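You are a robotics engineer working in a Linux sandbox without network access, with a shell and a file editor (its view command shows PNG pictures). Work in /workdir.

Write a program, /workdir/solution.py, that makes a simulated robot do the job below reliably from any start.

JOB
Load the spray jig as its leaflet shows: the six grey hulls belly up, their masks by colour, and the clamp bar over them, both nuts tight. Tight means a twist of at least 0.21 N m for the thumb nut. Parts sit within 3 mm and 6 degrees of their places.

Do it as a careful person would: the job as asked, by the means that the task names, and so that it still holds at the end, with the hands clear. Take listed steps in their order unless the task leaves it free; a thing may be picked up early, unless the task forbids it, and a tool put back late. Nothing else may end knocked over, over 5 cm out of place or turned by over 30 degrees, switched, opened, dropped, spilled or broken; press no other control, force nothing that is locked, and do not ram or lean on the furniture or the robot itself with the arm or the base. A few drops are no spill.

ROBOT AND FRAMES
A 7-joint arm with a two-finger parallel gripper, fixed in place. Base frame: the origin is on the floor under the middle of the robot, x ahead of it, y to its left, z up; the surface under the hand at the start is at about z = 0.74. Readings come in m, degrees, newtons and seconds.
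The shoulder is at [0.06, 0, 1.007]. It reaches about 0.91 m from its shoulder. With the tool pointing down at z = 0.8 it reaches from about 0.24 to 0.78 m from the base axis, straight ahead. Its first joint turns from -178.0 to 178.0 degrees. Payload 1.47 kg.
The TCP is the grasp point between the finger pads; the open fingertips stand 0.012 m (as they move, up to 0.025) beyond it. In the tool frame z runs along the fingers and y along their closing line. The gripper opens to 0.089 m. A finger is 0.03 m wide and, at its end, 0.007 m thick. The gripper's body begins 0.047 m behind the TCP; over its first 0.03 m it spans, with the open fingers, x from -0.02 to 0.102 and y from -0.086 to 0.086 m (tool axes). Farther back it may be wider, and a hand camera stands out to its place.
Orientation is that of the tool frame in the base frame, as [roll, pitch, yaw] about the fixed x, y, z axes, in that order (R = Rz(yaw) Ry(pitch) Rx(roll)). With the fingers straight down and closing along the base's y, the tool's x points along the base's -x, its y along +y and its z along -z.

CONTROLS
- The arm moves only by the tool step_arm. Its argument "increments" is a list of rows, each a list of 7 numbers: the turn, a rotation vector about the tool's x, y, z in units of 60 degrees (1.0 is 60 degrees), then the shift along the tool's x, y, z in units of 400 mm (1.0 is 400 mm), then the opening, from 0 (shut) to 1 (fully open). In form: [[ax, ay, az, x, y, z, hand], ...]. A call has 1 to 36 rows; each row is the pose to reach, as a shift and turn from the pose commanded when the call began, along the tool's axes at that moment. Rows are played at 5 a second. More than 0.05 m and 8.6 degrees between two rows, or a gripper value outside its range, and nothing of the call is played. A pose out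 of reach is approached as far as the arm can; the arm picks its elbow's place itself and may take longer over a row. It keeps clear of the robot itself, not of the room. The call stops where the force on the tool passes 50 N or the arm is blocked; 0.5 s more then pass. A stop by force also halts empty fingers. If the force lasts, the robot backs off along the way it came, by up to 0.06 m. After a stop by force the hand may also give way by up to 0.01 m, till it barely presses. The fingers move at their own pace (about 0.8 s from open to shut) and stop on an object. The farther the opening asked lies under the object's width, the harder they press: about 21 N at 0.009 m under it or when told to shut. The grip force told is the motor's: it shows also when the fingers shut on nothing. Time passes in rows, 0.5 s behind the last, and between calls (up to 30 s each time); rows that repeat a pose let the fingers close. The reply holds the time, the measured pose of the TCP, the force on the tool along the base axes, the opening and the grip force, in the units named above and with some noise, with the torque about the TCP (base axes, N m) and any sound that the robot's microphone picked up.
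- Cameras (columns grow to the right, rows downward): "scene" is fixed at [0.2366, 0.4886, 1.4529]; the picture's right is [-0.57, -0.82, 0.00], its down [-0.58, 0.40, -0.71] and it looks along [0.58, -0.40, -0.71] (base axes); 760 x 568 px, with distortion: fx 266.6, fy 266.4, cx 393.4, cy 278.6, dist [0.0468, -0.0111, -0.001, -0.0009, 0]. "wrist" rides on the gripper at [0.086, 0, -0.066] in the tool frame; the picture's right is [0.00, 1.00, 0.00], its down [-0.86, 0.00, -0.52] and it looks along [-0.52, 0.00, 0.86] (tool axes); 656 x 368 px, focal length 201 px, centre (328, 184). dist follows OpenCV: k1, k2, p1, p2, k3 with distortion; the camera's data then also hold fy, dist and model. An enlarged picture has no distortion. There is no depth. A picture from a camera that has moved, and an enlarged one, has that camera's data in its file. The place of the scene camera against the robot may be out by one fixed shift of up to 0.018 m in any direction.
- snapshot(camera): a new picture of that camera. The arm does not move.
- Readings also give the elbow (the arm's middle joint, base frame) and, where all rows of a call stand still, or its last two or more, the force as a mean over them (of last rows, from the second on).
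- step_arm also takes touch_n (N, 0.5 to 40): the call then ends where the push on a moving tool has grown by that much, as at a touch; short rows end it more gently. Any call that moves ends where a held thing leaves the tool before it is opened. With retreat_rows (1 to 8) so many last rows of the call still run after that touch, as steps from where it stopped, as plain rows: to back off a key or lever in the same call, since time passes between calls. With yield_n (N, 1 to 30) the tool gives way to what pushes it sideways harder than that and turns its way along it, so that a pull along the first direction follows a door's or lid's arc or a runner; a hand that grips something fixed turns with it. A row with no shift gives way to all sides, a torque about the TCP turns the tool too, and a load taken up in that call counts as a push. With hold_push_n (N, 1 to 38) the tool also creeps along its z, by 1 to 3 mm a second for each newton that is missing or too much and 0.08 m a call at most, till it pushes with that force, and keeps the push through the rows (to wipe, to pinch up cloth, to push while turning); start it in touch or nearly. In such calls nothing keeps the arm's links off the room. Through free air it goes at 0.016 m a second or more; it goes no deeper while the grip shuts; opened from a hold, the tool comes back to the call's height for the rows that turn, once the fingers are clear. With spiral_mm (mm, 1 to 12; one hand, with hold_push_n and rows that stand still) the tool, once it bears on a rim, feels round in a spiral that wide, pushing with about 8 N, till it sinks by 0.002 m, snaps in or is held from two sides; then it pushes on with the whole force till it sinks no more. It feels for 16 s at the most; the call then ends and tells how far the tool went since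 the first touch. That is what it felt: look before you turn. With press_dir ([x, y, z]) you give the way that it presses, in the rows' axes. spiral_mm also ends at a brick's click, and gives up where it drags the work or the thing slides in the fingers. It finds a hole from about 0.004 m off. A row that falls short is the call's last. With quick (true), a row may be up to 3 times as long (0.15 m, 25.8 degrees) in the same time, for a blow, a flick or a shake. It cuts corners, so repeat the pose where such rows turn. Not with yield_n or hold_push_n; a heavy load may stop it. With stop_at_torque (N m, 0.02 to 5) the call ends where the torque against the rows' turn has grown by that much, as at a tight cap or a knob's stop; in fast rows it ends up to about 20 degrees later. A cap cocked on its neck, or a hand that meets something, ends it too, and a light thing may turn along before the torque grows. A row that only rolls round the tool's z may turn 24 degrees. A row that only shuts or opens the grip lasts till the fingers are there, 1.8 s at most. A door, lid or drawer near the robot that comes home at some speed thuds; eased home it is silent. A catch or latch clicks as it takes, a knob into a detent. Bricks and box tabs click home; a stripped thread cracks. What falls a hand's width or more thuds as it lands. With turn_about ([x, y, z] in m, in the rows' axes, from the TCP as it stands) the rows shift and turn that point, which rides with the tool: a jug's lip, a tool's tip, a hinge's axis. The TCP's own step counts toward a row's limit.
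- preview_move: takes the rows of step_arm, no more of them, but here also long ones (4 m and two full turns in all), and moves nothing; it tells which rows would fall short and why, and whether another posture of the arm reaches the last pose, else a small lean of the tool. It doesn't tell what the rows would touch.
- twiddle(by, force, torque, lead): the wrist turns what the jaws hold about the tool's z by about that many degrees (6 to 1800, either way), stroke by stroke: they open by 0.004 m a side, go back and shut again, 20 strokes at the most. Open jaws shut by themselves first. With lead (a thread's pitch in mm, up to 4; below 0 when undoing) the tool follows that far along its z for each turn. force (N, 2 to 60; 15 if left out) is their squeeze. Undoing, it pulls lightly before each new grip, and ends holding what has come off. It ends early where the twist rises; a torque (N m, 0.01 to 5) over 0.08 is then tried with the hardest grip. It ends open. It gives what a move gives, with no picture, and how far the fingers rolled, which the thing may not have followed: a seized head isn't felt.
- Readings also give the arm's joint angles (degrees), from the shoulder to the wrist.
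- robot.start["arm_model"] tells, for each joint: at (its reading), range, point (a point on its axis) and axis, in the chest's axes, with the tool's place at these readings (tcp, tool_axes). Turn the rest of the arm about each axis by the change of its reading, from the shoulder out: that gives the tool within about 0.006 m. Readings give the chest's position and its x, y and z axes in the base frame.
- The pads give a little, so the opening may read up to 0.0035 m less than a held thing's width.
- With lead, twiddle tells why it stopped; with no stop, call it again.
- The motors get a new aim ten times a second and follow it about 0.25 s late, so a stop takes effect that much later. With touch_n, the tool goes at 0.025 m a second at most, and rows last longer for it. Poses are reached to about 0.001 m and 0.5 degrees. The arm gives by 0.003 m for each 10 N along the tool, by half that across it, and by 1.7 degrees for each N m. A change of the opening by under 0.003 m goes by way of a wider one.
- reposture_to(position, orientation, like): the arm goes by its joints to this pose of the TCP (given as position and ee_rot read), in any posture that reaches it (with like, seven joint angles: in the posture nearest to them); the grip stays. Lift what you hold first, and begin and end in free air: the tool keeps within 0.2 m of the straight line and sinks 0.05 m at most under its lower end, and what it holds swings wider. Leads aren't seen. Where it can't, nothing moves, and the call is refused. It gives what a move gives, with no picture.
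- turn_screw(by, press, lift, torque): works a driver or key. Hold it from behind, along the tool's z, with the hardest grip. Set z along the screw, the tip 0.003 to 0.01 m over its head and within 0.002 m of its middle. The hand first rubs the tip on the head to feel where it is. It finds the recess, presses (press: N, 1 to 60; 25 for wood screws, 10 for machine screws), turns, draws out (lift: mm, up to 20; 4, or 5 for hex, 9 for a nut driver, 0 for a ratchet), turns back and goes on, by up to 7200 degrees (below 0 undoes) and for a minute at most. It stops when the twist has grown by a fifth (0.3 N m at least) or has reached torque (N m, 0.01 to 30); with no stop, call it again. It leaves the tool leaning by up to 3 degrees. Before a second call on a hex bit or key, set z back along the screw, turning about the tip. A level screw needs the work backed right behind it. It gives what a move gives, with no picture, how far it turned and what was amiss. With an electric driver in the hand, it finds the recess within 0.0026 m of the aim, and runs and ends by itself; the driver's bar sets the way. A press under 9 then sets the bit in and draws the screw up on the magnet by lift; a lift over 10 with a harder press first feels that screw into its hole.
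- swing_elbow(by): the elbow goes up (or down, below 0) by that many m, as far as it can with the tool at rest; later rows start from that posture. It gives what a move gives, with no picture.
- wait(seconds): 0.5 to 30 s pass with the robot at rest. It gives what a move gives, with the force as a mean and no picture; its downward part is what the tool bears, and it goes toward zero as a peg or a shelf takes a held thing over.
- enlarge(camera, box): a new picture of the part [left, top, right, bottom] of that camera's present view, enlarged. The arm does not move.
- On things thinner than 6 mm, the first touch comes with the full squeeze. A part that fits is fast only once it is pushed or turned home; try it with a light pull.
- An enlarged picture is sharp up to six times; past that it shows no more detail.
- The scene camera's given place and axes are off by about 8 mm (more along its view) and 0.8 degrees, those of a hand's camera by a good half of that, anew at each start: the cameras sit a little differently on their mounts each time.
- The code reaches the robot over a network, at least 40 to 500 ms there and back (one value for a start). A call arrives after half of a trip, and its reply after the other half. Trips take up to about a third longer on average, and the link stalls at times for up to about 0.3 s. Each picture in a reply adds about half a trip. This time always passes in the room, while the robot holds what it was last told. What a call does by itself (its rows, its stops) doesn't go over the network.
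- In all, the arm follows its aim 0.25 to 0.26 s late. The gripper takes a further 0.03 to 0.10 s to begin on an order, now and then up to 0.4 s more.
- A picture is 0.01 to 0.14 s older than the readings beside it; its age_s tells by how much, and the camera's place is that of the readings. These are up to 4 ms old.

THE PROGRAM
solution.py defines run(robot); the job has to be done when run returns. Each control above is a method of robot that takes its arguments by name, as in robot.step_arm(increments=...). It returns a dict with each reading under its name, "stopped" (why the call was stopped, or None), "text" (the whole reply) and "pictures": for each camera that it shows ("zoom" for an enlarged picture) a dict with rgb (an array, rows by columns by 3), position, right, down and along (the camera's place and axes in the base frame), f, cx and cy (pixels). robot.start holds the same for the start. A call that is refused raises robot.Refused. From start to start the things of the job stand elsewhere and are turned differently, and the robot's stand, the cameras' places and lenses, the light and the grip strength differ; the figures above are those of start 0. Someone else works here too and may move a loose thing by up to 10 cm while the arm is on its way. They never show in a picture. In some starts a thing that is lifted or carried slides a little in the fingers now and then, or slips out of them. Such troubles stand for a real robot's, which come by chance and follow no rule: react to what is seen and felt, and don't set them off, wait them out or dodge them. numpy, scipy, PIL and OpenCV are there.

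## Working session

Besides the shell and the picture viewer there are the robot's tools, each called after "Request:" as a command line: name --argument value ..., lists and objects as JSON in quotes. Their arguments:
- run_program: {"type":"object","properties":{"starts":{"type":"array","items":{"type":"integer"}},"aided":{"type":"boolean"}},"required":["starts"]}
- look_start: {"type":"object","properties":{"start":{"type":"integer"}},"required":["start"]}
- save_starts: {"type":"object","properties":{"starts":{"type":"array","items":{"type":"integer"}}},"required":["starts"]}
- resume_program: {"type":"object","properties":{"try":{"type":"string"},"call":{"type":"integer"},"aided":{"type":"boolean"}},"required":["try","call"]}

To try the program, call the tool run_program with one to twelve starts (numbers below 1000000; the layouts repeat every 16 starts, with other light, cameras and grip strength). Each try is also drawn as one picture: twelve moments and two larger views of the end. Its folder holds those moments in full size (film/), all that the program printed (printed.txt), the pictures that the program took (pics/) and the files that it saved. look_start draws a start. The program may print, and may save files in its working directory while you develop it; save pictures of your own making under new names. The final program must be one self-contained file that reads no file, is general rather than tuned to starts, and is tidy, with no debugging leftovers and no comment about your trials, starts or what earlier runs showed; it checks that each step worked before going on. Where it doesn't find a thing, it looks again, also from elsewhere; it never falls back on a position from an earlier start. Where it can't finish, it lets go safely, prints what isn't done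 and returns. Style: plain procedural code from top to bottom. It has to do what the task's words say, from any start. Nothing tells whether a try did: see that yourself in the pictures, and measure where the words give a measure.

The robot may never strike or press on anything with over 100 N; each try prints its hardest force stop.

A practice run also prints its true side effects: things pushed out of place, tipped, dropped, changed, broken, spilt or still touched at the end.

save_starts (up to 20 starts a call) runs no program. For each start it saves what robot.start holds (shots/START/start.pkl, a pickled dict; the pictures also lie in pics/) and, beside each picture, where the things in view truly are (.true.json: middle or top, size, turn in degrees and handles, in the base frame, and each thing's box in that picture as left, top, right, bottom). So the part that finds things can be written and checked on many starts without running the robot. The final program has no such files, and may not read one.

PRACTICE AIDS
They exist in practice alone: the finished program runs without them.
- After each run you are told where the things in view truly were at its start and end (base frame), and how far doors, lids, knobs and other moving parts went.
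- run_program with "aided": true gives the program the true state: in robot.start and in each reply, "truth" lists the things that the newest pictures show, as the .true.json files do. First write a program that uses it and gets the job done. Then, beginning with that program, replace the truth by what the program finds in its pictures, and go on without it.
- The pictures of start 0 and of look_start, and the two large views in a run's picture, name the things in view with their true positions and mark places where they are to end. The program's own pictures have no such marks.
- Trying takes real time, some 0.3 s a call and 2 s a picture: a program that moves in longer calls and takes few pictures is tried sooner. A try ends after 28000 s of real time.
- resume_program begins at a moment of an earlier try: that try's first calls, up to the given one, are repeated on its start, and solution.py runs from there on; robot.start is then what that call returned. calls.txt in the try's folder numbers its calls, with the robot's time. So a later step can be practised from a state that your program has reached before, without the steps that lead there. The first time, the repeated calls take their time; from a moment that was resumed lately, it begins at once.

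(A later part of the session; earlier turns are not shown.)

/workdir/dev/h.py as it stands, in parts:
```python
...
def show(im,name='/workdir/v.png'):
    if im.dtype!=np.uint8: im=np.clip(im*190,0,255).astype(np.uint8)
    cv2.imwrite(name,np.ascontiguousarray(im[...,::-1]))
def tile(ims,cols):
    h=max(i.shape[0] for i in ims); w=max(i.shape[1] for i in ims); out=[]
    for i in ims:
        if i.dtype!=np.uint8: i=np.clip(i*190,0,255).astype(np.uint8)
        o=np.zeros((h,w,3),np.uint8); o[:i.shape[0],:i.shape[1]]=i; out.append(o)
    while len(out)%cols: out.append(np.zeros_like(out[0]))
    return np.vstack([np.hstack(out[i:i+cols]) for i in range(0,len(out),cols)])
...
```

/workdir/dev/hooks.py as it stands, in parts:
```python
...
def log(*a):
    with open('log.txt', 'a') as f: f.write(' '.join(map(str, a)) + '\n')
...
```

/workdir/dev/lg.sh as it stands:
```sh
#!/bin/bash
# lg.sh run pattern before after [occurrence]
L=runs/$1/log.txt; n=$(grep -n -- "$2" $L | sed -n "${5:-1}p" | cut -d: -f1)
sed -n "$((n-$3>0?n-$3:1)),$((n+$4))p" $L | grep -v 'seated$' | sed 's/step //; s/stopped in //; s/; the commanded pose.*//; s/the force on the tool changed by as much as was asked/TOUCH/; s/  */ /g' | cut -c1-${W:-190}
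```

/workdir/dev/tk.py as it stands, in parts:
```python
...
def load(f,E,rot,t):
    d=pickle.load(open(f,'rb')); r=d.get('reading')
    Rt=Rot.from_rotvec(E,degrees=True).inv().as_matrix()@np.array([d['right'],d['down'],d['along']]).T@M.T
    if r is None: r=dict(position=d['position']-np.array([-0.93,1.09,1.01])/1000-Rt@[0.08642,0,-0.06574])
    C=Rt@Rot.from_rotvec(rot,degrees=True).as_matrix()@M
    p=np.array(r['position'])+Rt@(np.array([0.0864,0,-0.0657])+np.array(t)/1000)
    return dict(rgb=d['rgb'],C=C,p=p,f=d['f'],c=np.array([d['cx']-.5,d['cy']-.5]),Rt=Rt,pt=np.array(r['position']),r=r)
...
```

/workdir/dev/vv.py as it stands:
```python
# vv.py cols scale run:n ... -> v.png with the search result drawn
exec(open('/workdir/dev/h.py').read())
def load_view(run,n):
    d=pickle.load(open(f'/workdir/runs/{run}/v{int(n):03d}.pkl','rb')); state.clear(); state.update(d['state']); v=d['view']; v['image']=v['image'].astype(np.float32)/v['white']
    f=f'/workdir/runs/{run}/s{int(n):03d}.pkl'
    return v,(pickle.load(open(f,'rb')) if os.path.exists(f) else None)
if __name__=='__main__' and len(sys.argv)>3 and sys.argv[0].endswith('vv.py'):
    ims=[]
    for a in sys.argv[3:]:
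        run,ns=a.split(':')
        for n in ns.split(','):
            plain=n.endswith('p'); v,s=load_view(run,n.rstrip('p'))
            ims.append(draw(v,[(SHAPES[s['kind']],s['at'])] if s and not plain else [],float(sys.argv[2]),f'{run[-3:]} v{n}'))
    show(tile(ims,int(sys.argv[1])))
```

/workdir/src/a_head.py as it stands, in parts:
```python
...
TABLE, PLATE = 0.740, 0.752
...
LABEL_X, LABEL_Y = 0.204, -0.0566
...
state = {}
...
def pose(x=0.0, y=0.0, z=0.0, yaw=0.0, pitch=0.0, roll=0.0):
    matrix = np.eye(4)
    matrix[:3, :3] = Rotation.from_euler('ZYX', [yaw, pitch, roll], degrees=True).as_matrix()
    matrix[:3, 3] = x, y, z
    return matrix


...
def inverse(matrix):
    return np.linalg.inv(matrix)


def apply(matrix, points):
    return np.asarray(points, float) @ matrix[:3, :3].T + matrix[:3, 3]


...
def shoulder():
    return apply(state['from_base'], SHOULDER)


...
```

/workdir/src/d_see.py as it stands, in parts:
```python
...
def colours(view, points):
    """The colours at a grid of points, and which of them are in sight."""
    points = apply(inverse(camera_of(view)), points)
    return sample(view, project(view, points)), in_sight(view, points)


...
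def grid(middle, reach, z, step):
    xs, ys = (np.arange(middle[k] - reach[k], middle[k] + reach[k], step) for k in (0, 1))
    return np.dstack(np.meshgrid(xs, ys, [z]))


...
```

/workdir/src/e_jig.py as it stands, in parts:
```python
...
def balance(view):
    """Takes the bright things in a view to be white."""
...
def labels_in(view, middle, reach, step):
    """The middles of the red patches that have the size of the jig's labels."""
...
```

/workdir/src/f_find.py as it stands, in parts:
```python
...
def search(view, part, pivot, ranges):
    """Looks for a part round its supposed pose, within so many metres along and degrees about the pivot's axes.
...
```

```bash
cd /workdir; ls runs | tail -8; W=170 dev/lg.sh 028_start144 "did not close on the washer" 16 4 1; echo ......; W=170 dev/lg.sh 028_start144 "did not close on the washer" 14 2 2
```

```text
027_start134
028_start136
028_start138
028_start140
028_start141
028_start142
028_start143
028_start144
< follow_jig jig [ 0.1 -0.2] -0.02
< check_seated 15
> choose t754
< choose seating_plan washer grey [ 25.3 -164.7 751.9] y0.0 l0.0 tool [ 25.3 -163.6 778.8] y90.0 l10.0 hy90 open 35
 c354 t759 12 [ 26. -164.2 822.3] hy90.1 l10.2 F[ 0.2 0.2 -0.1] Tz-0.04 w34.9/0 q[ 4 -34 -9 171 -7 53 1] m0.18,52,-3 
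> look_at t759
 photo v072 c355 zoom 6.0
 search v072 washer s0.76 [ 25. -164.3 752.9] y0.0 l0.2 moved [-0.3 0.4 1. -0.1 -0.2 0. ]
< look_at washer [ 25. -164.3 752.9] y0.0 l0.2
> pick_up t759
 c356 t762 2 [ 24.9 -164.1 808.5] hy90.1 l10.2 F[-0.6 0.4 0.6] Tz0.01 w34.9/0 q[ 4 -31 -9 172 -7 49 2] m0.18,48,-2 
 c357 t764 6 [ 24.7 -164.1 781.4] hy90.1 l10.3 F[ 0.1 -0.1 -0.4] Tz-0.01 w34.9/0 q[ 4 -24 -9 174 -7 40 1] m0.17,40,-2 touch 
 c358 t765 1 [ 24.4 -162.2 780.4] hy90.1 l10.2 F[0.4 0.9 0.6] Tz0.00 w34.9/0 q[ 4 -23 -9 173 -7 40 1] m0.17,39,-2 
 c359 t766 1 [ 25.2 -163.4 780.4] hy90.1 l10.2 F[ 0.3 0. -0.4] Tz0.01 w34.9/0 q[ 4 -23 -10 174 -7 40 1] m0.17,39,-2 
 c360 t768 1 [ 24.7 -162.6 781. ] hy90.1 l10.2 F[-0.1 0.3 0.6] Tz0.05 w0.0/23 q[ 4 -23 -9 173 -7 40 1] m0.17,39,-2 row 1: the held thing left the tool
 c361 t770 1 [ 24.7 -162.5 781.1] hy90.1 l10.2 F[-0.7 -0.1 0.4] Tz-0.01 w34.8/0 q[ 4 -23 -9 173 -7 40 1] m0.17,39,-2 
TROUBLE pick_up the fingers did not close on the washer as planned
> let_go t770
 c362 t771 1 [ 24.7 -162.5 781.1] hy90.1 l10.2 F[-0.2 0.2 0.6] Tz0.03 w38.7/0 q[ 4 -23 -9 173 -7 40 1] m0.17,39,-2 
 c363 t773 5 [ 24.4 -162.6 871.1] hy90.1 l10.1 F[-0.1 -0.2 0.3] Tz0.02 w38.7/0 q[ 4 -42 -7 167 -6 65 1] m0.21,64,-3 
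> follow_jig t773
......
 washer grey s0.30 [ -24.7 -164.1 752. ] y-0.0 l0.0 
> choose t818
< choose seating_plan washer grey [ 46.4 -167.4 747.7] y-0.0 l0.0 tool [ 48.7 -166.8 778. ] y15.0 l20.0 hy15 open 35
 c380 t825 18 [ 50.4 -167.4 821.2] hy15.1 l20.0 F[ 0.5 -0.2 0.1] Tz0.00 w35.1/0 q[-14 -31 -14 171 10 53 43] m0.19,54,36 
> look_at t825
 photo v079 c381 zoom 6.0
 search v079 washer s0.81 [ 47.3 -168.1 746.2] y-0.0 l0.4 moved [ 0.9 -0.7 -1.4 -0.1 -0.3 -0. ]
< look_at washer [ 47.3 -168.1 746.2] y-0.0 l0.4
> pick_up t825
 c382 t828 2 [ 50.2 -168.1 806.8] hy15.1 l19.6 F[-1.4 -0.5 -0.4] Tz0.03 w35.1/0 q[-13 -28 -14 172 11 49 42] m0.18,50,35 
 c383 t830 7 [ 48.8 -167.7 777. ] hy15.1 l19.6 F[ 0.9 -0.3 -0.8] Tz-0.01 w35.8/0 q[-10 -20 -16 173 15 40 38] m0.18,42,32 touch 
 c384 t832 1 [ 49.4 -166.9 776.9] hy15.1 l19.6 F[-0.4 -0.4 -0.3] Tz0.00 w35.1/0 q[-10 -20 -16 172 15 40 38] m0.18,41,32 
 c385 t833 1 [ 49.8 -166.4 777.6] hy15.1 l19.5 F[ 0.3 -0.4 2.2] Tz0.01 w0.3/22 q[-10 -20 -16 172 15 41 38] m0.18,42,32 
 c386 t835 1 [ 49. -167.5 776.5] hy15.1 l19.9 F[0.5 0.2 0.3] Tz-0.02 w34.8/0 q[-10 -20 -16 172 15 41 38] m0.18,42,32 
TROUBLE pick_up the fingers did not close on the washer as planned
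> let_go t835
 c387 t837 1 [ 49. -167.3 776.6] hy15.2 l19.9 F[0.2 1. 0. ] Tz-0.05 w38.8/0 q[-10 -20 -16 172 15 41 38] m0.18,42,32 
```

```bash
cd /workdir; cat runs/028_start143/log.txt | cut -c1-170 | head -50; grep -c . dev/t21_1.txt; grep FAIL dev/t21_1.txt | cut -c1-200
```

```text
> find_jig t0
> take_stance t0
  c1 t1 step 4 [ 440.1 -244.5 1078.9] hy-179.9 l0.0 F[-0.3  0.3  0.1] Tz-0.01 w88.8/0 q[-34  -5   2 104   0  81 147] m0.49,80,147  
  c2 t7 repo 0 [ 368.7   83.2 1079.9] hy104.8 l19.9 F[ 0.6 -0.2 -1. ] Tz-0.03 w88.8/0 q[  17  -30  -12  127   14   85 -100] m0.40,87,-106 posit orien like 
  photo v001 c3 zoom 1.0
> take_stance t7
  c4 t9 step 2 [ 368.8   83.2 1080.1] hy104.9 l19.9 F[ 0.6  0.2 -0.6] Tz0.00 w88.8/0 q[  17  -30  -12  127   14   85 -100] m0.40,87,-106  
  c5 t10 repo 0 [ 265.6  245.3 1079.6] hy140.2 l20.1 F[ 0.6 -0.6  0.1] Tz-0.01 w88.8/0 q[  51  -30  -12  127   14   86 -101] m0.40,87,-106 posit orien like 
  photo v002 c6 zoom 1.0
> take_stance t10
  c7 t12 step 2 [ 265.8  245.3 1080.7] hy140.1 l20.2 F[ 0.2 -0.5  0.1] Tz-0.02 w88.8/0 q[  51  -30  -12  127   14   86 -101] m0.40,87,-106  
  c8 t14 repo 0 [ 360.8 -109.9 1080.1] hy70.1 l20.0 F[-0.7  0.   0.2] Tz0.01 w88.8/0 q[ -18  -30  -13  127   14   85 -100] m0.40,87,-106 posit orien like 
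  photo v003 c9 zoom 1.0
> take_stance t14
  c10 t16 step 2 [ 360.8 -109.4 1080. ] hy70.1 l20.0 F[0.  0.2 0.1] Tz-0.02 w88.8/0 q[ -18  -30  -13  127   14   85 -100] m0.40,87,-106  
  c11 t18 repo 0 [  87.   318.5 1079.5] hy175.3 l20.1 F[ 0.6 -0.2  0.2] Tz0.04 w88.8/0 q[  80  -29   -7  127   16   86 -103] m0.40,87,-106 posit orien like 
  photo v004 c12 zoom 1.0
> take_stance t18
  c13 t20 step 2 [  87.9  318.3 1080.9] hy175.1 l20.2 F[-0.4  1.1  0.1] Tz0.01 w88.8/0 q[  80  -29   -7  127   16   86 -103] m0.40,87,-106  
  c14 t24 repo 0 [ 243.1 -262.7 1079.5] hy35.1 l20.1 F[0.  0.2 0.8] Tz-0.03 w88.8/0 q[ -55  -29  -11  127   14   86 -101] m0.40,87,-106 posit orien like 
  photo v005 c15 zoom 1.0
> take_stance t24
  c16 t25 step 2 [ 242.7 -262.5 1080.9] hy35.3 l20.0 F[1.  0.9 0.1] Tz0.03 w88.8/0 q[ -55  -29  -11  127   14   86 -101] m0.40,87,-106  
  c17 t29 repo 0 [-100.2  277.2 1080.5] hy-150.0 l20.1 F[ 0.9 -0.4  0.3] Tz-0.02 w88.8/0 q[ 114  -29   -6  127   16   86 -103] m0.40,87,-106 posit orien like 
  photo v006 c18 zoom 1.0
> take_stance t29
  c19 t31 step 2 [-100.1  277.2 1080.2] hy-150.0 l20.0 F[ 0.7  0.6 -0.1] Tz0.03 w88.8/0 q[ 114  -29   -6  127   16   86 -103] m0.40,87,-106  
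  c20 t36 repo 0 [  59.9 -320.5 1080. ] hy0.1 l20.0 F[-0.4 -0.5  0.6] Tz0.02 w88.8/0 q[ -89  -29  -12  127   14   86 -101] m0.40,87,-106 posit orien like 
  photo v007 c21 zoom 1.0
TROUBLE find_jig the jig was not found
> let_go t36
  c22 t37 step 1 [  60.  -320.2 1079.8] hy0.2 l19.9 F[-0.8 -0.2  0. ] Tz0.02 w88.8/0 q[ -89  -29  -12  127   14   86 -101] m0.40,87,-106  
  c23 t38 step 1 [  59.6 -319.  1090.2] hy0.2 l19.9 F[-0.8 -0.5  0.1] Tz-0.01 w88.8/0 q[ -89  -29  -12  125   14   87 -100] m0.41,89,-106  
END t38 
150
9 107 -0.07 -0.49 9s/1.2 h h h h h FAIL no hull can be reached
11 107 -0.04 -0.54 12s/2.5 h h h hASIDE h hDRAG20 h hDRAG30 h m m m m m FAIL no mask can be reached
14 103 -0.08 -0.51 7s/1.7 h h h h h hASIDE h m m m m m FAIL no mask can be reached
22 107 -0.15 -0.37 4s/0.3 h h h h h FAIL no hull can be reached
36 111 -0.14 -0.53 5s/1.1 h h h h h hDRAG20 h m m m m m FAIL no mask can be reached
41 106 -0.15 -0.52 10s/3.6 h h h h h hDRAG20 h m m m m mDRAG34 m FAIL no mask can be reached
42 101 -0.14 -0.47 7s/2.1 h h h h h hDRAG9 h m m m m m FAIL no mask can be reached
44 107 -0.15 -0.49 9s/2.8 h h h h hASIDE h hDRAG9 h m m m m m FAIL no mask can be reached
45 107 0.07 -0.54 7s/2.3 h h h hASIDE h hDRAG30 h FAIL no hull can be reached
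51 106 -0.15 -0.53 6s/1.1 h h h h h hDRAG20 h m m m m m FAIL no mask can be reached
56 111 -0.12 -0.44 32s/8.9 h h h hDRAG9 h hLOOK hLOOK FAIL no hull can be reached
58 108 -0.07 -0.52 5s/1.1 h h h h h hDRAG20 h m m m m m FAIL no mask can be reached
61 110 -0.12 -0.51 4s/1.2 h h h h h hDRAG20 h m m m m m FAIL no mask can be reached
64 108 -0.07 -0.53 6s/1.9 h h h h hDRAG9 h hDRAG30 h m m m m m FAIL no mask can be reached
65 108 0.08 -0.52 6s/2.3 h h h hASIDE h hDRAG20 h FAIL no hull can be reached
68 103 -0.13 -0.55 12s/2.6 h h h h hDRAG9 h hDRAG20 hASIDE h m m m m mDRAG34 m FAIL no mask can be reached
72 107 -0.11 -0.53 7s/1.2 h h h h hASIDE h hDRAG20 h m m m m m FAIL no mask can be reached
75 100 0.06 -0.50 38s/6.1 h hASIDE h hASIDE h hDRAG35 h hLOOK hLOOK FAIL no hull can be reached
77 108 0.04 -0.54 6s/1.9 h h h hASIDE h hDRAG20 h FAIL no hull can be reached
79 109 -0.00 -0.55 4s/1.4 h h h h hASIDE h FAIL no hull can be reached
84 107 -0.15 -0.46 5s/1.9 h h h h h hDRAG9 h m m m m m FAIL no mask can be reached
87 101 -0.12 -0.53 4s/1.0 h h h h h hDRAG20 h m m m m m FAIL no mask can be reached
91 109 -0.05 -0.46 2s/0.0 h h h h h FAIL no hull can be reached
96 107 -0.12 -0.49 4s/1.5 h h h h h hDRAG9 h m m m m m FAIL no mask can be reached
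101 103 -0.15 -0.53 7s/2.2 h h h h h hASIDE h m m m m mDRAG34 m FAIL no mask can be reached
102 102 -0.01 -0.43 141s/9.3 h hASIDE h hASIDE h hDRAG9 h hLOOK hLOOK sASIDE sASIDE sASIDE sASIDE sASIDE sASIDE sASIDE sASIDE sASIDE sASIDE sASIDE sASIDE sASIDE sASIDE FAIL IDLE
104 107 0.08 -0.52 7s/2.1 h h h hASIDE h hDRAG20 h FAIL no hull can be reached
107 107 -0.11 -0.39 3s/0.2 h h h h h FAIL no hull can be reached
109 110 -0.12 -0.35 38s/8.2 h h hASIDE h hLOOK hLOOK sASIDE FAIL no hull can be reached
112 102 0.06 -0.53 9s/2.1 h h hASIDE h hASIDE h hDRAG20 h FAIL no hull can be reached
114 103 -0.08 -0.54 9s/3.6 h h h hASIDE h h hASIDE h m m m m m FAIL no mask can be reached
119 109 0.02 -0.55 8s/1.4 h h hASIDE h hASIDE h hASIDE h FAIL no hull can be reached
125 103 -0.10 -0.53 8s/1.3 h h h h hASIDE h hASIDE h m m m m m FAIL no mask can be reached
130 101 -0.09 -0.55 4s/1.0 h h h h h hDRAG20 h m m m m m FAIL no mask can be reached
137 110 -0.07 -0.51 5s/1.2 h h h h h hDRAG20 h m m m m m FAIL no mask can be reached
146 109 -0.12 -0.39 31s/7.0 h h h hLOOK hLOOK hLOOK FAIL no hull can be reached
```

```bash
cd /workdir; python dev/vv.py 2 1 028_start143:1,3,5,2
```

```text
(no output)
```

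View /workdir/v.png

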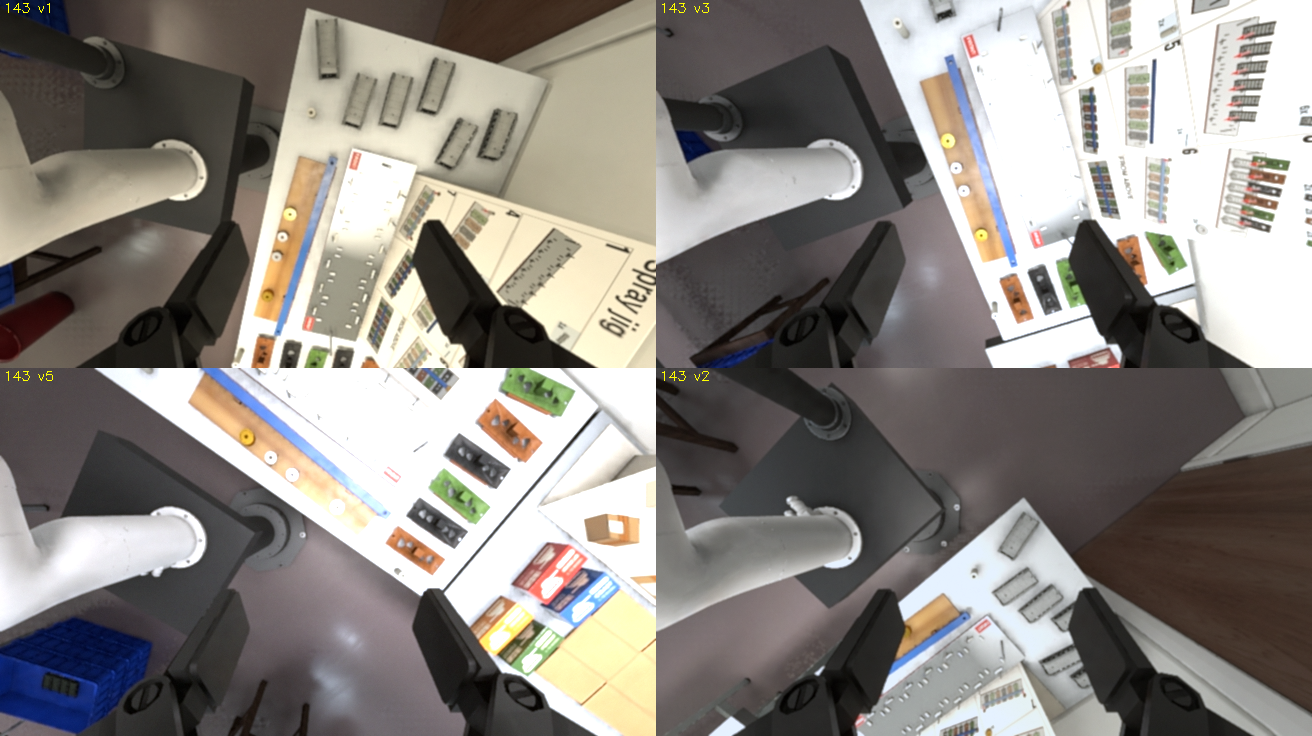

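```bash
cd /workdir; cat > dev/t22.py <<'E'
exec(open('/workdir/dev/h.py').read())
ims=[]
for n in (1,3):
    d=pickle.load(open(f'runs/028_start143/v{n:03d}.pkl','rb')); state.update(d['state']); v=d['view']; raw=v['image'].copy(); v['image']=v['image'].astype(np.float32)/v['white']
    balance(v); print(state['white'])
    L=labels_in(v, v['tool'][:2, 3], 0.6, 0.002); print(n,np.array(L)*1000)
    points = grid((.45,-.09), (.15, .3), PLATE, .002)
    image, seen = colours(v, points)
    red, green, blue = image.transpose(2, 0, 1)
    m=np.uint8(seen & (np.minimum(red - 2 * green + blue, red - blue) > 0.25 * red + 0.03))
    count, patches = cv2.connectedComponents(m)
    for number in range(1, count):
        centre, sides, _ = cv2.minAreaRect(np.float32(points[patches == number][:, :2] * 1000))
        if max(sides)>8: print(np.round(centre),np.round(sides),np.median(image[patches==number],axis=0))
    ims+=[cv2.resize(image*state['white']/190,None,fx=2.5,fy=2.5),cv2.resize(np.float32(np.dstack([m]*3)),None,fx=2.5,fy=2.5)]
    for left, right in permutations(L, 2):
        x, y, _ = right - left
        jig = pose(*(left + right)[:2] / 2, 0, np.degrees(np.arctan2(y, x))) @ pose(y=-LABEL_Y)
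        image, seen = colours(v, apply(jig, grid((0, -0.04), (0.17, 0.02), PLATE, 0.004)))
        print(np.hypot(x,y),apply(inverse(jig), shoulder())[1],np.mean(np.ptp(image, axis=2) < 0.15),np.mean(image.min(axis=2) > 0.3),seen.mean())
show(tile(ims,4))
E
python dev/t22.py
```

```text
[210. 200. 178.]
1 [[ 418.69 -291.8   752.  ]
 [ 416.69  120.2   752.  ]]
[ 418. -292.] [36. 20.] [1.08 0.67 0.65]
[416. 121.] [30. 12.] [1.02 0.69 0.68]
0.41200486959894345 0.3006736068475988 0.8776470588235294 1.0 1.0
0.41200486959894345 -0.413873606847599 0.7047058823529412 1.0 1.0
[246. 234. 204.]
3 [[ 420.68 -291.33  752.  ]
 [ 418.68  123.67  752.  ]]
[ 422. -290.] [36. 20.] [0.93 0.54 0.53]
[419. 123.] [34. 14.] [0.84 0.48 0.47]
0.4150048116198204 0.3026737471731723 0.7235294117647059 1.0 1.0
0.4150048116198204 -0.4158737471731723 0.31882352941176473 1.0 1.0
```

View /workdir/v.png

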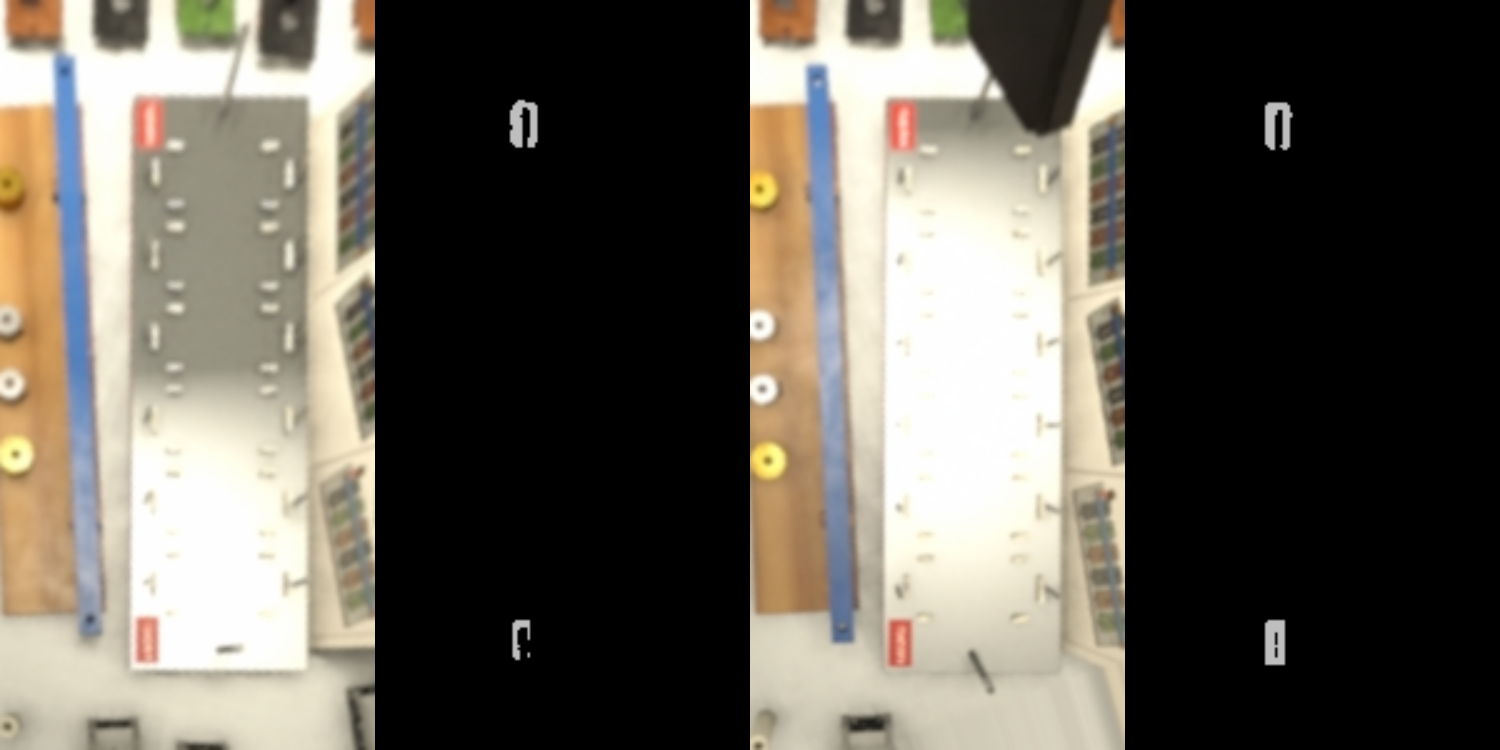

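```bash
cd /workdir; cat > dev/t23.py <<'E'
import re,glob,numpy as np,sys
for r in sorted(glob.glob('runs/01[4-8]_*')+glob.glob('runs/02[7-9]_*')+glob.glob('runs/0[3-9][0-9]_*')):
    if len(sys.argv)>1 and r[5:8]<sys.argv[1]: continue
    try: L=open(r+'/log.txt').read().split('\n')
    except: continue
    row=[]
    for i,l in enumerate(L):
        if l.startswith('< look_at washer') and L[i+1].startswith('> pick_up'):
            w=np.array(re.search(r'\[(.*?)\]',l).group(1).split(),float); prev=None
            for m in L[i+2:i+14]:
                g=re.search(r'\[(.*?)\] hy(\S+) l(\S+) F\[(.*?)\].* w(\S+)/(\d+)',m)
                if not g: break
                if int(g.group(6))>5 or float(g.group(5))<23:
                    p=np.array(g.group(1).split(),float); le=np.radians(float(g.group(3)))
                    low=p[2]-25.2*np.cos(le)-15*np.sin(le)
                    row.append('z%.1f l%d low%+.1f w%.0f%s'%(w[2],round(np.degrees(le)),low-w[2],float(g.group(5)),'' if 19<float(g.group(5))<25 else ' X')); break
    print(r[5:],' | '.join(row))
E
python dev/t23.py; grep -n "washer" src_v1/*.py | cut -c1-220
```

```text
014_start107 z752.9 l1 low-2.8 w22 | z752.6 l10 low-1.7 w22
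014_start110 z752.9 l0 low-2.3 w22 | z753.0 l0 low-2.5 w22
014_start112 z753.0 l10 low-1.8 w22 | z753.2 l10 low-2.6 w22
014_start121 
015_start116 z752.7 l0 low-3.3 w28 X | z752.5 l1 low-2.8 w28 X | z752.9 l0 low-2.7 w22 | z752.4 l0 low+0.5 w22 | z753.1 l0 low-2.1 w22 | z739.9 l0 low+0.1 w22 | z739.8 l0 low+0.3 w22 | z739.4 l0 low+0.7 w22 | z739.8 l0 low+0.2 w22 | z739.9 l0 low+0.5 w22 | z739.8 l0 low+0.3 w22 | z739.5 l1 low+0.6 w22
015_start118 
015_start121 z753.2 l0 low-2.1 w22 | z753.6 l0 low-2.4 w22 | z752.2 l0 low-0.1 w22
015_start123 
018_start132 z752.8 l1 low-0.6 w22 | z752.8 l0 low-0.4 w22
018_start135 z753.1 l0 low-0.3 w22 | z745.7 l0 low+1.4 w22 | z753.7 l0 low-0.0 w22
018_start137 z752.4 l1 low+1.3 w22 | z752.8 l0 low+1.0 w22
018_start139 z753.5 l1 low-0.2 w22 | z753.1 l10 low-0.3 w22
027_start128 z752.7 l10 low-0.5 w22 | z752.8 l10 low-0.2 w22
027_start129 z753.4 l0 low-0.7 w22 | z753.4 l0 low-0.5 w22
027_start130 z753.0 l0 low-0.8 w22 | z753.1 l1 low-0.3 w22
027_start131 z753.0 l0 low-0.8 w22 | z752.8 l0 low-0.9 w22
027_start133 z753.0 l0 low-0.6 w22 | z753.2 l0 low-0.7 w22
027_start134 z752.6 l1 low-0.4 w22 | z752.9 l0 low-0.8 w22
028_start136 z753.6 l10 low+1.7 w0 X | z753.2 l1 low-0.7 w22 | z753.0 l10 low-0.5 w22
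028_start138 z752.9 l0 low-0.3 w22 | z752.9 l0 low-0.3 w22
028_start140 z752.7 l1 low-0.2 w22 | z753.4 l0 low-0.2 w22
028_start141 z753.1 l20 low+2.2 w0 X | z753.4 l19 low+1.6 w0 X | z753.0 l20 low+2.7 w0 X | z753.1 l20 low-0.9 w22 | z754.2 l9 low+1.1 w0 X | z750.1 l23 low+1.1 w0 X | z750.1 l23 low+1.2 w0 X | z750.4 l22 low+0.8 w0 X | z750.9 l22 low+1.4 w0 X | z750.4 l23 low+1.9 w0 X | z750.7 l22 low+0.7 w0 X
028_start142 z752.9 l0 low-0.6 w22 | z752.6 l1 low-0.8 w22
028_start143 
028_start144 z752.9 l10 low+0.6 w0 X | z746.2 l20 low+2.6 w0 X | z746.2 l20 low+2.9 w0 X | z746.3 l20 low+2.7 w0 X | z745.9 l20 low+3.1 w0 X | z753.6 l10 low-1.2 w0 X
src_v1/a_head.py:1:"""Loads the spray jig: hulls, masks, spacer sleeves, clamp bar, washers and thumb nuts, in the leaflet's order.
src_v1/a_head.py:36:    'washer': {'size': (0.022, 0.022, 0.004), 'face': 0.004, 'floor': 0.750, 'colours': ('grey',), 'least': 0.55},
src_v1/a_head.py:48:    'washer': {'places': STUDS, 'yaw': 0, 'seat': 0.797, 'rim': 0.013, 'grip': 0.0045},
src_v1/c_shapes.py:91:    'washer': tube(10.95, 4, 0.4, 3.45, 0.6),
src_v1/e_jig.py:75:    """The pose of the wooden board on which the bar and the washers lie, from its front edge, or None."""
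src_v1/h_plan.py:115:    return carrying_plan(part, seat_poses(part), {'hull': 30, 'mask': 50, 'sleeve': 50, 'washer': 20}.get(part['kind'], 0))
```

```bash
cd /workdir; W=170 dev/lg.sh 028_start142 "in the way" 12 2 1; echo ....; W=170 dev/lg.sh 028_start140 "did not close" 14 1 1; echo ....;  W=170 dev/lg.sh 028_start144 "in the way" 10 1 1
```

```text
 washer grey s0.41 [ 25.1 -164.3 751.7] y0.0 l0.0 
 washer grey s0.32 [ -24.9 -164. 752.1] y-0.0 l0.0 
> choose t68
< choose seating_plan hull grey [-336.6 -140.2 740.1] y-4.1 l0.0 tool [-336.6 -140.2 769.1] y-4.1 l0.0 hy-4 open 54
 c35 t81 32 [-335.7 -140.4 813.8] hy-4.2 l0.2 F[-2.2 -0.5 0.3] Tz0.02 w54.0/0 q[ 71 5 9 140 -1 36 130] m0.34,35,128 
> look_at t81
 photo v013 c36 zoom 2.4
 search v013 hull s0.77 [-335.9 -141. 740.2] y-4.3 l0.1 moved [ 0.8 -0.8 0.2 -0. -0.1 -0.2]
< look_at hull [-335.9 -141. 740.2] y-4.3 l0.1
> pick_up t81
 c37 t82 2 [-335.3 -141.3 799.1] hy-4.2 l0.2 F[ 0.5 0.3 -1.2] Tz-0.03 w54.0/0 q[ 70 7 9 140 -2 33 130] m0.34,33,129 
 c38 t84 6 [-336.2 -140.7 775.4] hy-4.2 l0.3 F[-0.1 -0.5 0.9] Tz0.00 w54.0/0 q[ 71 11 9 140 -3 29 132] m0.34,29,128 touch row 6: TOUCH
TROUBLE pick_up something is in the way of the hand
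> let_go t84
 c39 t85 1 [-336.2 -140.7 775.4] hy-4.2 l0.3 F[ 0. 0.5 -0.4] Tz-0.01 w57.7/0 q[ 71 11 9 140 -3 29 132] m0.34,29,128 
....
> choose t1039
< choose regrasping_plan nut brass [ 81. -193.6 740.7] y0.0 l0.0 tool [ 81. -192.6 776.9] y90.0 l10.0 hy90 open 41
 c499 t1046 17 [ 80.3 -193.6 822.1] hy89.8 l9.9 F[ 1.2 -0.5 0.4] Tz0.01 w41.2/0 q[ 24 -13 16 156 4 47 -8] m0.27,47,-4 
> look_at t1046
 photo v098 c500 zoom 5.6
 search v098 nut s0.49 [ 81.5 -193.3 740.7] y-0.0 l0.1 moved [ 0.5 0.4 0. 0.1 0. -0. ]
< look_at nut [ 81.5 -193.3 740.7] y-0.0 l0.1
> pick_up t1046
 c501 t1051 3 [ 82.5 -192.3 804.1] hy74.8 l10.1 F[ 1. -0.3 0.5] Tz-0.01 w41.2/0 q[ 22 -10 16 156 6 43 4] m0.26,43,6 
 c502 t1053 6 [ 81. -192.2 774.2] hy74.8 l10.2 F[-0.1 0.3 0.3] Tz0.02 w41.2/0 q[ 22 -3 17 157 4 37 5] m0.26,36,6 touch 
 c503 t1054 1 [ 82.4 -193.4 774.5] hy74.8 l10.1 F[ 0.1 -0.4 -0.3] Tz0.01 w41.2/0 q[ 22 -4 17 157 4 36 5] m0.26,36,6 
 c504 t1055 1 [ 82.2 -192.2 775.5] hy74.8 l10.1 F[ 0.3 -0.5 -0.6] Tz-0.02 w41.2/0 q[ 22 -4 17 157 4 37 5] m0.26,36,6 
 c505 t1056 1 [ 82.7 -190. 778. ] hy75.3 l9.7 F[ 1.6 -0.4 5.1] Tz0.01 w0.0/17 q[ 22 -4 17 157 4 37 5] m0.26,36,6 
 c506 t1059 1 [ 82.8 -189.9 778. ] hy75.3 l9.6 F[-0.6 -0.3 0.3] Tz0.02 w40.9/0 q[ 22 -4 17 157 4 37 5] m0.26,36,6 
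TROUBLE pick_up the fingers did not close on the nut as planned
> let_go t1059
....
> choose t952
< choose seating_plan washer grey [ 44.6 -177.7 748.5] y0.0 l0.0 tool [ 43. -176.1 776.9] y135.0 l20.0 hy135 open 35
 c429 t958 15 [ 43.6 -177.1 823. ] hy135.0 l20.0 F[ 0. 0.2 -0.2] Tz-0.03 w34.8/0 q[ 10 -32 -7 170 -20 58 -28] m0.19,57,-31 
> look_at t958
 photo v093 c430 zoom 5.6
 search v093 washer s0.82 [ 44.8 -178.6 746. ] y-0.0 l0.2 moved [ 0.1 -0.9 -2.5 -0.1 0.1 -0. ]
< look_at washer [ 44.8 -178.6 746. ] y-0.0 l0.2
> pick_up t958
 c431 t960 2 [ 43.3 -176.8 806.3] hy135.0 l19.9 F[ 0.3 -0.2 -0.2] Tz0.00 w34.8/0 q[ 9 -28 -7 171 -21 54 -27] m0.18,52,-30 
 c432 t962 6 [ 43.5 -177. 780.6] hy135.0 l20.0 F[-1.7 -0.2 -0.4] Tz-0.01 w34.8/0 q[ 8 -21 -8 172 -23 46 -25] m0.18,45,-27 touch row 6: TOUCH
TROUBLE pick_up something is in the way of the hand
> let_go t962
```

```bash
cd /workdir; grep -n "nut brass" runs/028_start140/log.txt | cut -c1-150; grep -n -A22 "TROUBLE pick_up" runs/028_start140/log.txt | grep -c .; awk '/TROUBLE pick_up/{f=1} f&&/> choose/{g=1} g{print; if(++n>14) exit}' runs/028_start142/log.txt | cut -c1-170; python dev/vv.py 2 1 028_start140:98,103,104 028_start142:13
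```

```text
58:      nut brass s0.33 [  81.  -193.6  740.7] y0.0 l0.0 
59:      nut brass s0.30 [-170.9 -197.2  741.9] y0.0 l0.0 
682:< choose seating_plan nut brass [-170.9 -197.2  741.9] y0.0 l0.0 tool [-170.9 -197.2  775.9] y135.0 l0.0 hy135 open 41
865:< choose regrasping_plan nut brass [  81.  -193.6  740.7] y0.0 l0.0 tool [  81.  -192.6  776.9] y90.0 l10.0 hy90 open 41
915:      nut brass s0.30 [-212.1    0.2  801.1] y0.1 l0.2 seated
920:      nut brass s0.32 [  75.3 -192.9  740.5] y0.0 l0.0 
922:< choose regrasping_plan nut brass [  75.3 -192.9  740.5] y0.0 l0.0 tool [  75.3 -191.8  776.7] y90.0 l10.0 hy90 open 41
947:< choose seating_plan nut brass [ 270.8 -189.4  740.5] y-37.1 l0.2 tool [ 270.8 -189.4  768.5] y52.9 l0.2 hy53 open 41
1153:      nut brass s0.30 [-212.1    0.2  801.1] y0.1 l0.2 seated
1158:      nut brass s0.32 [211.7  -0.3 801.3] y0.1 l0.3 seated
23
> choose t139
< choose seating_plan hull grey [-320.3  -73.4  740.1] y1.0 l0.0 tool [-320.3  -73.4  769.1] y1.0 l0.0 hy1 open 54
  c57 t149 step 17 [-319.7  -74.3  814.7] hy1.0 l0.1 F[ 0.2  0.7 -0.2] Tz0.01 w54.1/0 q[ 66  12   8 130  -3  38 120] m0.39,38,117  
> look_at t149
  photo v020 c58 zoom 2.4
  search v020 hull s0.76 [-319.4  -73.7  739.9] y0.9 l0.2 moved [ 0.9 -0.3 -0.1  0.  -0.2 -0.1]
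< look_at hull [-319.4  -73.7  739.9] y0.9 l0.2
> pick_up t149
  c59 t150 step 2 [-319.4  -73.2  799.1] hy1.0 l0.1 F[0.  0.9 0.3] Tz0.01 w54.1/0 q[ 66  14   8 130  -3  36 120] m0.39,35,117  
  c60 t152 step 7 [-319.1  -73.1  768.1] hy1.0 l0.1 F[ 0.3 -0.3  0.4] Tz-0.01 w54.1/0 q[ 69  19   5 130  -3  31 120] m0.39,31,117 touch 
  c61 t153 step 1 [-319.5  -73.4  769.1] hy1.0 l0.1 F[ 0.4 -0.1 -0.2] Tz-0.02 w54.1/0 q[ 69  19   5 130  -3  31 120] m0.39,31,117  
  c62 t155 step 1 [-319.9  -74.1  769.2] hy1.0 l0.1 F[ 0.1  1.  -0.5] Tz0.01 w40.9/27 q[ 69  18   5 130  -3  31 120] m0.39,31,117  
  c63 t156 step 4 [-319.6  -74.5  789.7] hy1.0 l0.2 F[-0.2 -0.3 -0.1] Tz0.02 w40.9/28 q[ 69  16   5 130  -2  35 120] m0.39,34,117  
> put_in_place t156
> lower t156
```

View /workdir/v.png

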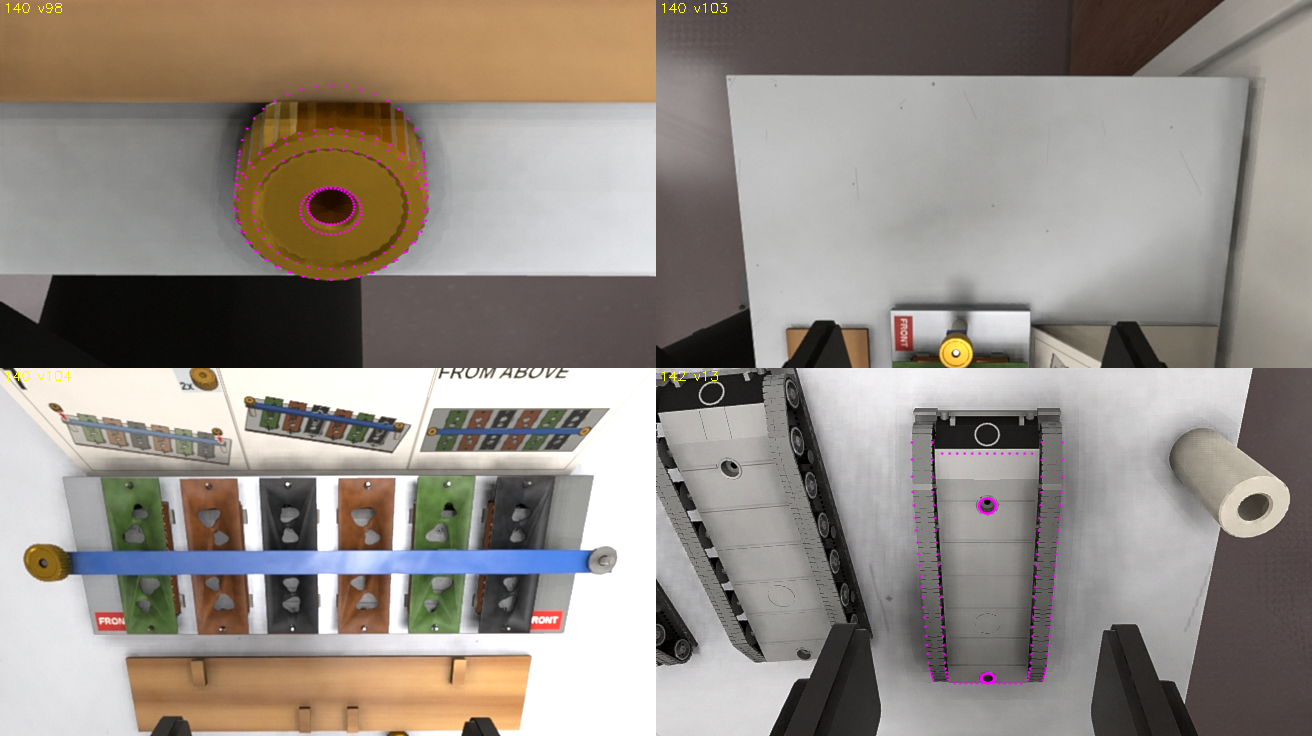

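```bash
cd /workdir; W=160 dev/lg.sh 028_start144 "did not close on the washer" 12 0 6; echo ...; W=160 dev/lg.sh 028_start141 "did not close on the washer" 12 0 5;  echo ...; W=160 dev/lg.sh 028_start141 "did not close on the washer" 11 0 7; grep -n "choose.*washer" runs/028_start141/log.txt | cut -c1-160
```

```text
< choose seating_plan washer grey [ -24.7 -162.6 751.6] y-0.0 l0.0 tool [ -24.7 -161.5 778.6] y90.0 l10.0 hy90 open 35
 c504 t1154 12 [ -24.5 -162.6 823.3] hy90.0 l9.9 F[0. 0.3 0.6] Tz-0.01 w35.6/0 q[ 9 -33 -1 171 1 52 7] m0.19,52,6 
> look_at t1154
 photo v114 c505 zoom 6.0
 search v114 washer s0.77 [ -24.1 -161.9 753.6] y-0.0 l0.3 moved [ 0.5 0.7 2. 0.3 -0.2 -0. ]
< look_at washer [ -24.1 -161.9 753.6] y-0.0 l0.3
> pick_up t1154
 c506 t1157 2 [ -24.2 -161.2 811.2] hy90.1 l9.7 F[-0.1 -0.1 -0.9] Tz-0.02 w35.6/0 q[ 9 -30 -1 172 1 48 8] m0.18,48,6 
 c507 t1159 7 [ -25.5 -160.7 781.2] hy90.1 l9.7 F[ 0.9 0.1 -0.6] Tz0.01 w35.6/0 q[ 10 -22 -1 173 2 39 7] m0.17,38,6 touch 
 c508 t1160 1 [ -24.3 -160.9 780.2] hy90.1 l9.7 F[ 0.3 0. -0.5] Tz-0.04 w35.6/0 q[ 10 -22 -1 173 2 39 7] m0.17,38,6 
 c509 t1162 1 [ -24. -161.2 779.8] hy90.1 l9.7 F[ 0.5 -0.4 -0.7] Tz0.01 w0.1/23 q[ 10 -22 -1 173 2 38 7] m0.17,38,6 row 1: the held thing left the tool
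 c510 t1164 1 [ -24. -161.2 779.8] hy90.1 l9.7 F[0.4 0. 0.4] Tz-0.02 w34.8/0 q[ 10 -22 -1 173 2 38 7] m0.17,38,6 
TROUBLE pick_up the fingers did not close on the washer as planned
...
> choose t804
< choose seating_plan washer grey [ 35. -164.8 749.1] y-0.0 l20.9 tool [ 39.8 -165.7 779. ] y25.9 l20.9 hy24 open 35
 c427 t810 17 [ 39.7 -165.9 823.7] hy24.0 l21.1 F[-0.9 0.8 0. ] Tz-0.04 w34.9/0 q[-21 -26 -15 167 10 54 24] m0.21,55,17 
> look_at t810
 photo v105 c428 zoom 5.3
 search v105 washer s0.73 [ 35. -164.5 750.1] y-0.1 l22.7 moved [-0.4 0.2 1. 2.3 2.1 -0. ]
< look_at washer [ 35. -164.5 750.1] y-0.1 l22.7
> pick_up t810
 c429 t815 14 [ 39.7 -164.7 810.9] hy3.4 l22.8 F[ 0. -0.4 0.2] Tz-0.02 w34.9/0 q[-24 -23 -15 167 15 51 39] m0.21,52,33 
 c430 t817 7 [ 39.9 -163.8 780.2] hy3.4 l22.8 F[0.3 0.2 0. ] Tz0.00 w34.9/0 q[-21 -15 -16 168 20 43 34] m0.20,44,30 touch 
 c431 t818 1 [ 39.8 -163.9 780.2] hy3.4 l22.8 F[-0.6 -0.7 -0.2] Tz0.01 w0.1/21 q[-21 -15 -16 168 20 43 34] m0.20,44,30 
 c432 t820 1 [ 39.8 -163.9 780.2] hy3.4 l22.8 F[ 0. -0.6 -0.3] Tz-0.02 w34.8/0 q[-21 -15 -16 168 20 43 34] m0.20,44,30 
TROUBLE pick_up the fingers did not close on the washer as planned
...
< choose seating_plan washer grey [ 35.1 -164.8 749.2] y-0.0 l19.8 tool [ 39.6 -165.8 779.1] y24.5 l19.8 hy23 open 35
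 c475 t926 17 [ 38.7 -165.3 823.5] hy22.8 l20.0 F[ 1.1 0.3 -0.6] Tz0.02 w34.6/0 q[-21 -27 -15 167 10 53 26] m0.21,54,19 
> look_at t926
 photo v119 c476 zoom 5.4
 search v119 washer s0.73 [ 35. -164.7 750.4] y-0.1 l22.5 moved [-0.5 0.1 1.1 1.8 2.8 -0. ]
< look_at washer [ 35. -164.7 750.4] y-0.1 l22.5
> pick_up t926
 c477 t929 3 [ 41. -167.3 809.6] hy30.9 l22.5 F[ 0.1 0.9 -0.3] Tz0.04 w34.6/0 q[-19 -24 -20 168 12 50 11] m0.20,52,3 
 c478 t931 6 [ 41.8 -167.8 780.1] hy30.8 l22.6 F[0.5 0.3 0.1] Tz-0.03 w34.6/0 q[-16 -17 -22 169 16 42 6] m0.20,44,0 touch 
 c479 t932 1 [ 41.7 -168. 780.2] hy31.2 l22.5 F[-0.9 -0.2 -0.4] Tz-0.01 w0.0/21 q[-16 -17 -22 169 16 42 6] m0.20,44,0 
 c480 t934 1 [ 41.7 -168. 780.2] hy31.2 l22.5 F[ 0.2 -0.1 0.5] Tz-0.01 w35.0/0 q[-16 -17 -22 169 16 42 6] m0.20,44,0 
TROUBLE pick_up the fingers did not close on the washer as planned
594:< choose seating_plan washer grey [ -27.5 -166.4  751.8] y0.0 l0.0 tool [ -27.5 -164.1  780.2] y90.0 l20.0 hy90 open 35
650:< choose seating_plan washer grey [ -27.9 -169.   752.3] y0.0 l0.0 tool [ -27.9 -166.7  780.7] y90.0 l20.0 hy90 open 35
705:< choose seating_plan washer grey [ -25.8 -172.1  751.7] y0.0 l0.0 tool [ -26.9 -170.1  780. ] y120.0 l20.0 hy120 open 35
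760:< choose seating_plan washer grey [ -24.8 -173.4  752.5] y-0.0 l0.0 tool [ -24.8 -171.   780.8] y90.0 l20.0 hy90 open 35
788:< choose seating_plan washer grey [  23.7 -164.3  751.9] y0.0 l0.0 tool [  23.7 -163.2  778.9] y90.0 l10.0 hy90 open 35
843:< choose seating_plan washer grey [  35.  -164.8  749.1] y-0.0 l20.9 tool [  39.8 -165.7  779. ] y25.9 l20.9 hy24 open 35
898:< choose seating_plan washer grey [  35.1 -165.4  748.7] y0.0 l22.1 tool [  39.4 -164.7  778.9] y9.8 l22.1 hy10 open 35
953:< choose seating_plan washer grey [  35.1 -164.8  749.2] y-0.0 l19.8 tool [  39.6 -165.8  779.1] y24.5 l19.8 hy23 open 35
1008:< choose seating_plan washer grey [  35.  -165.2  749.2] y-0.0 l20.8 tool [  39.7 -166.   779.1] y27.5 l20.8 hy26 open 35
1063:< choose seating_plan washer grey [  35.  -164.9  749.3] y-0.0 l22.3 tool [  39.3 -164.   779.5] y11.4 l22.3 hy11 open 35
1118:< choose seating_plan washer grey [  35.1 -165.3  748.4] y-0.0 l20.1 tool [  39.7 -166.2  778.3] y26.3 l20.1 hy25 open 35
```

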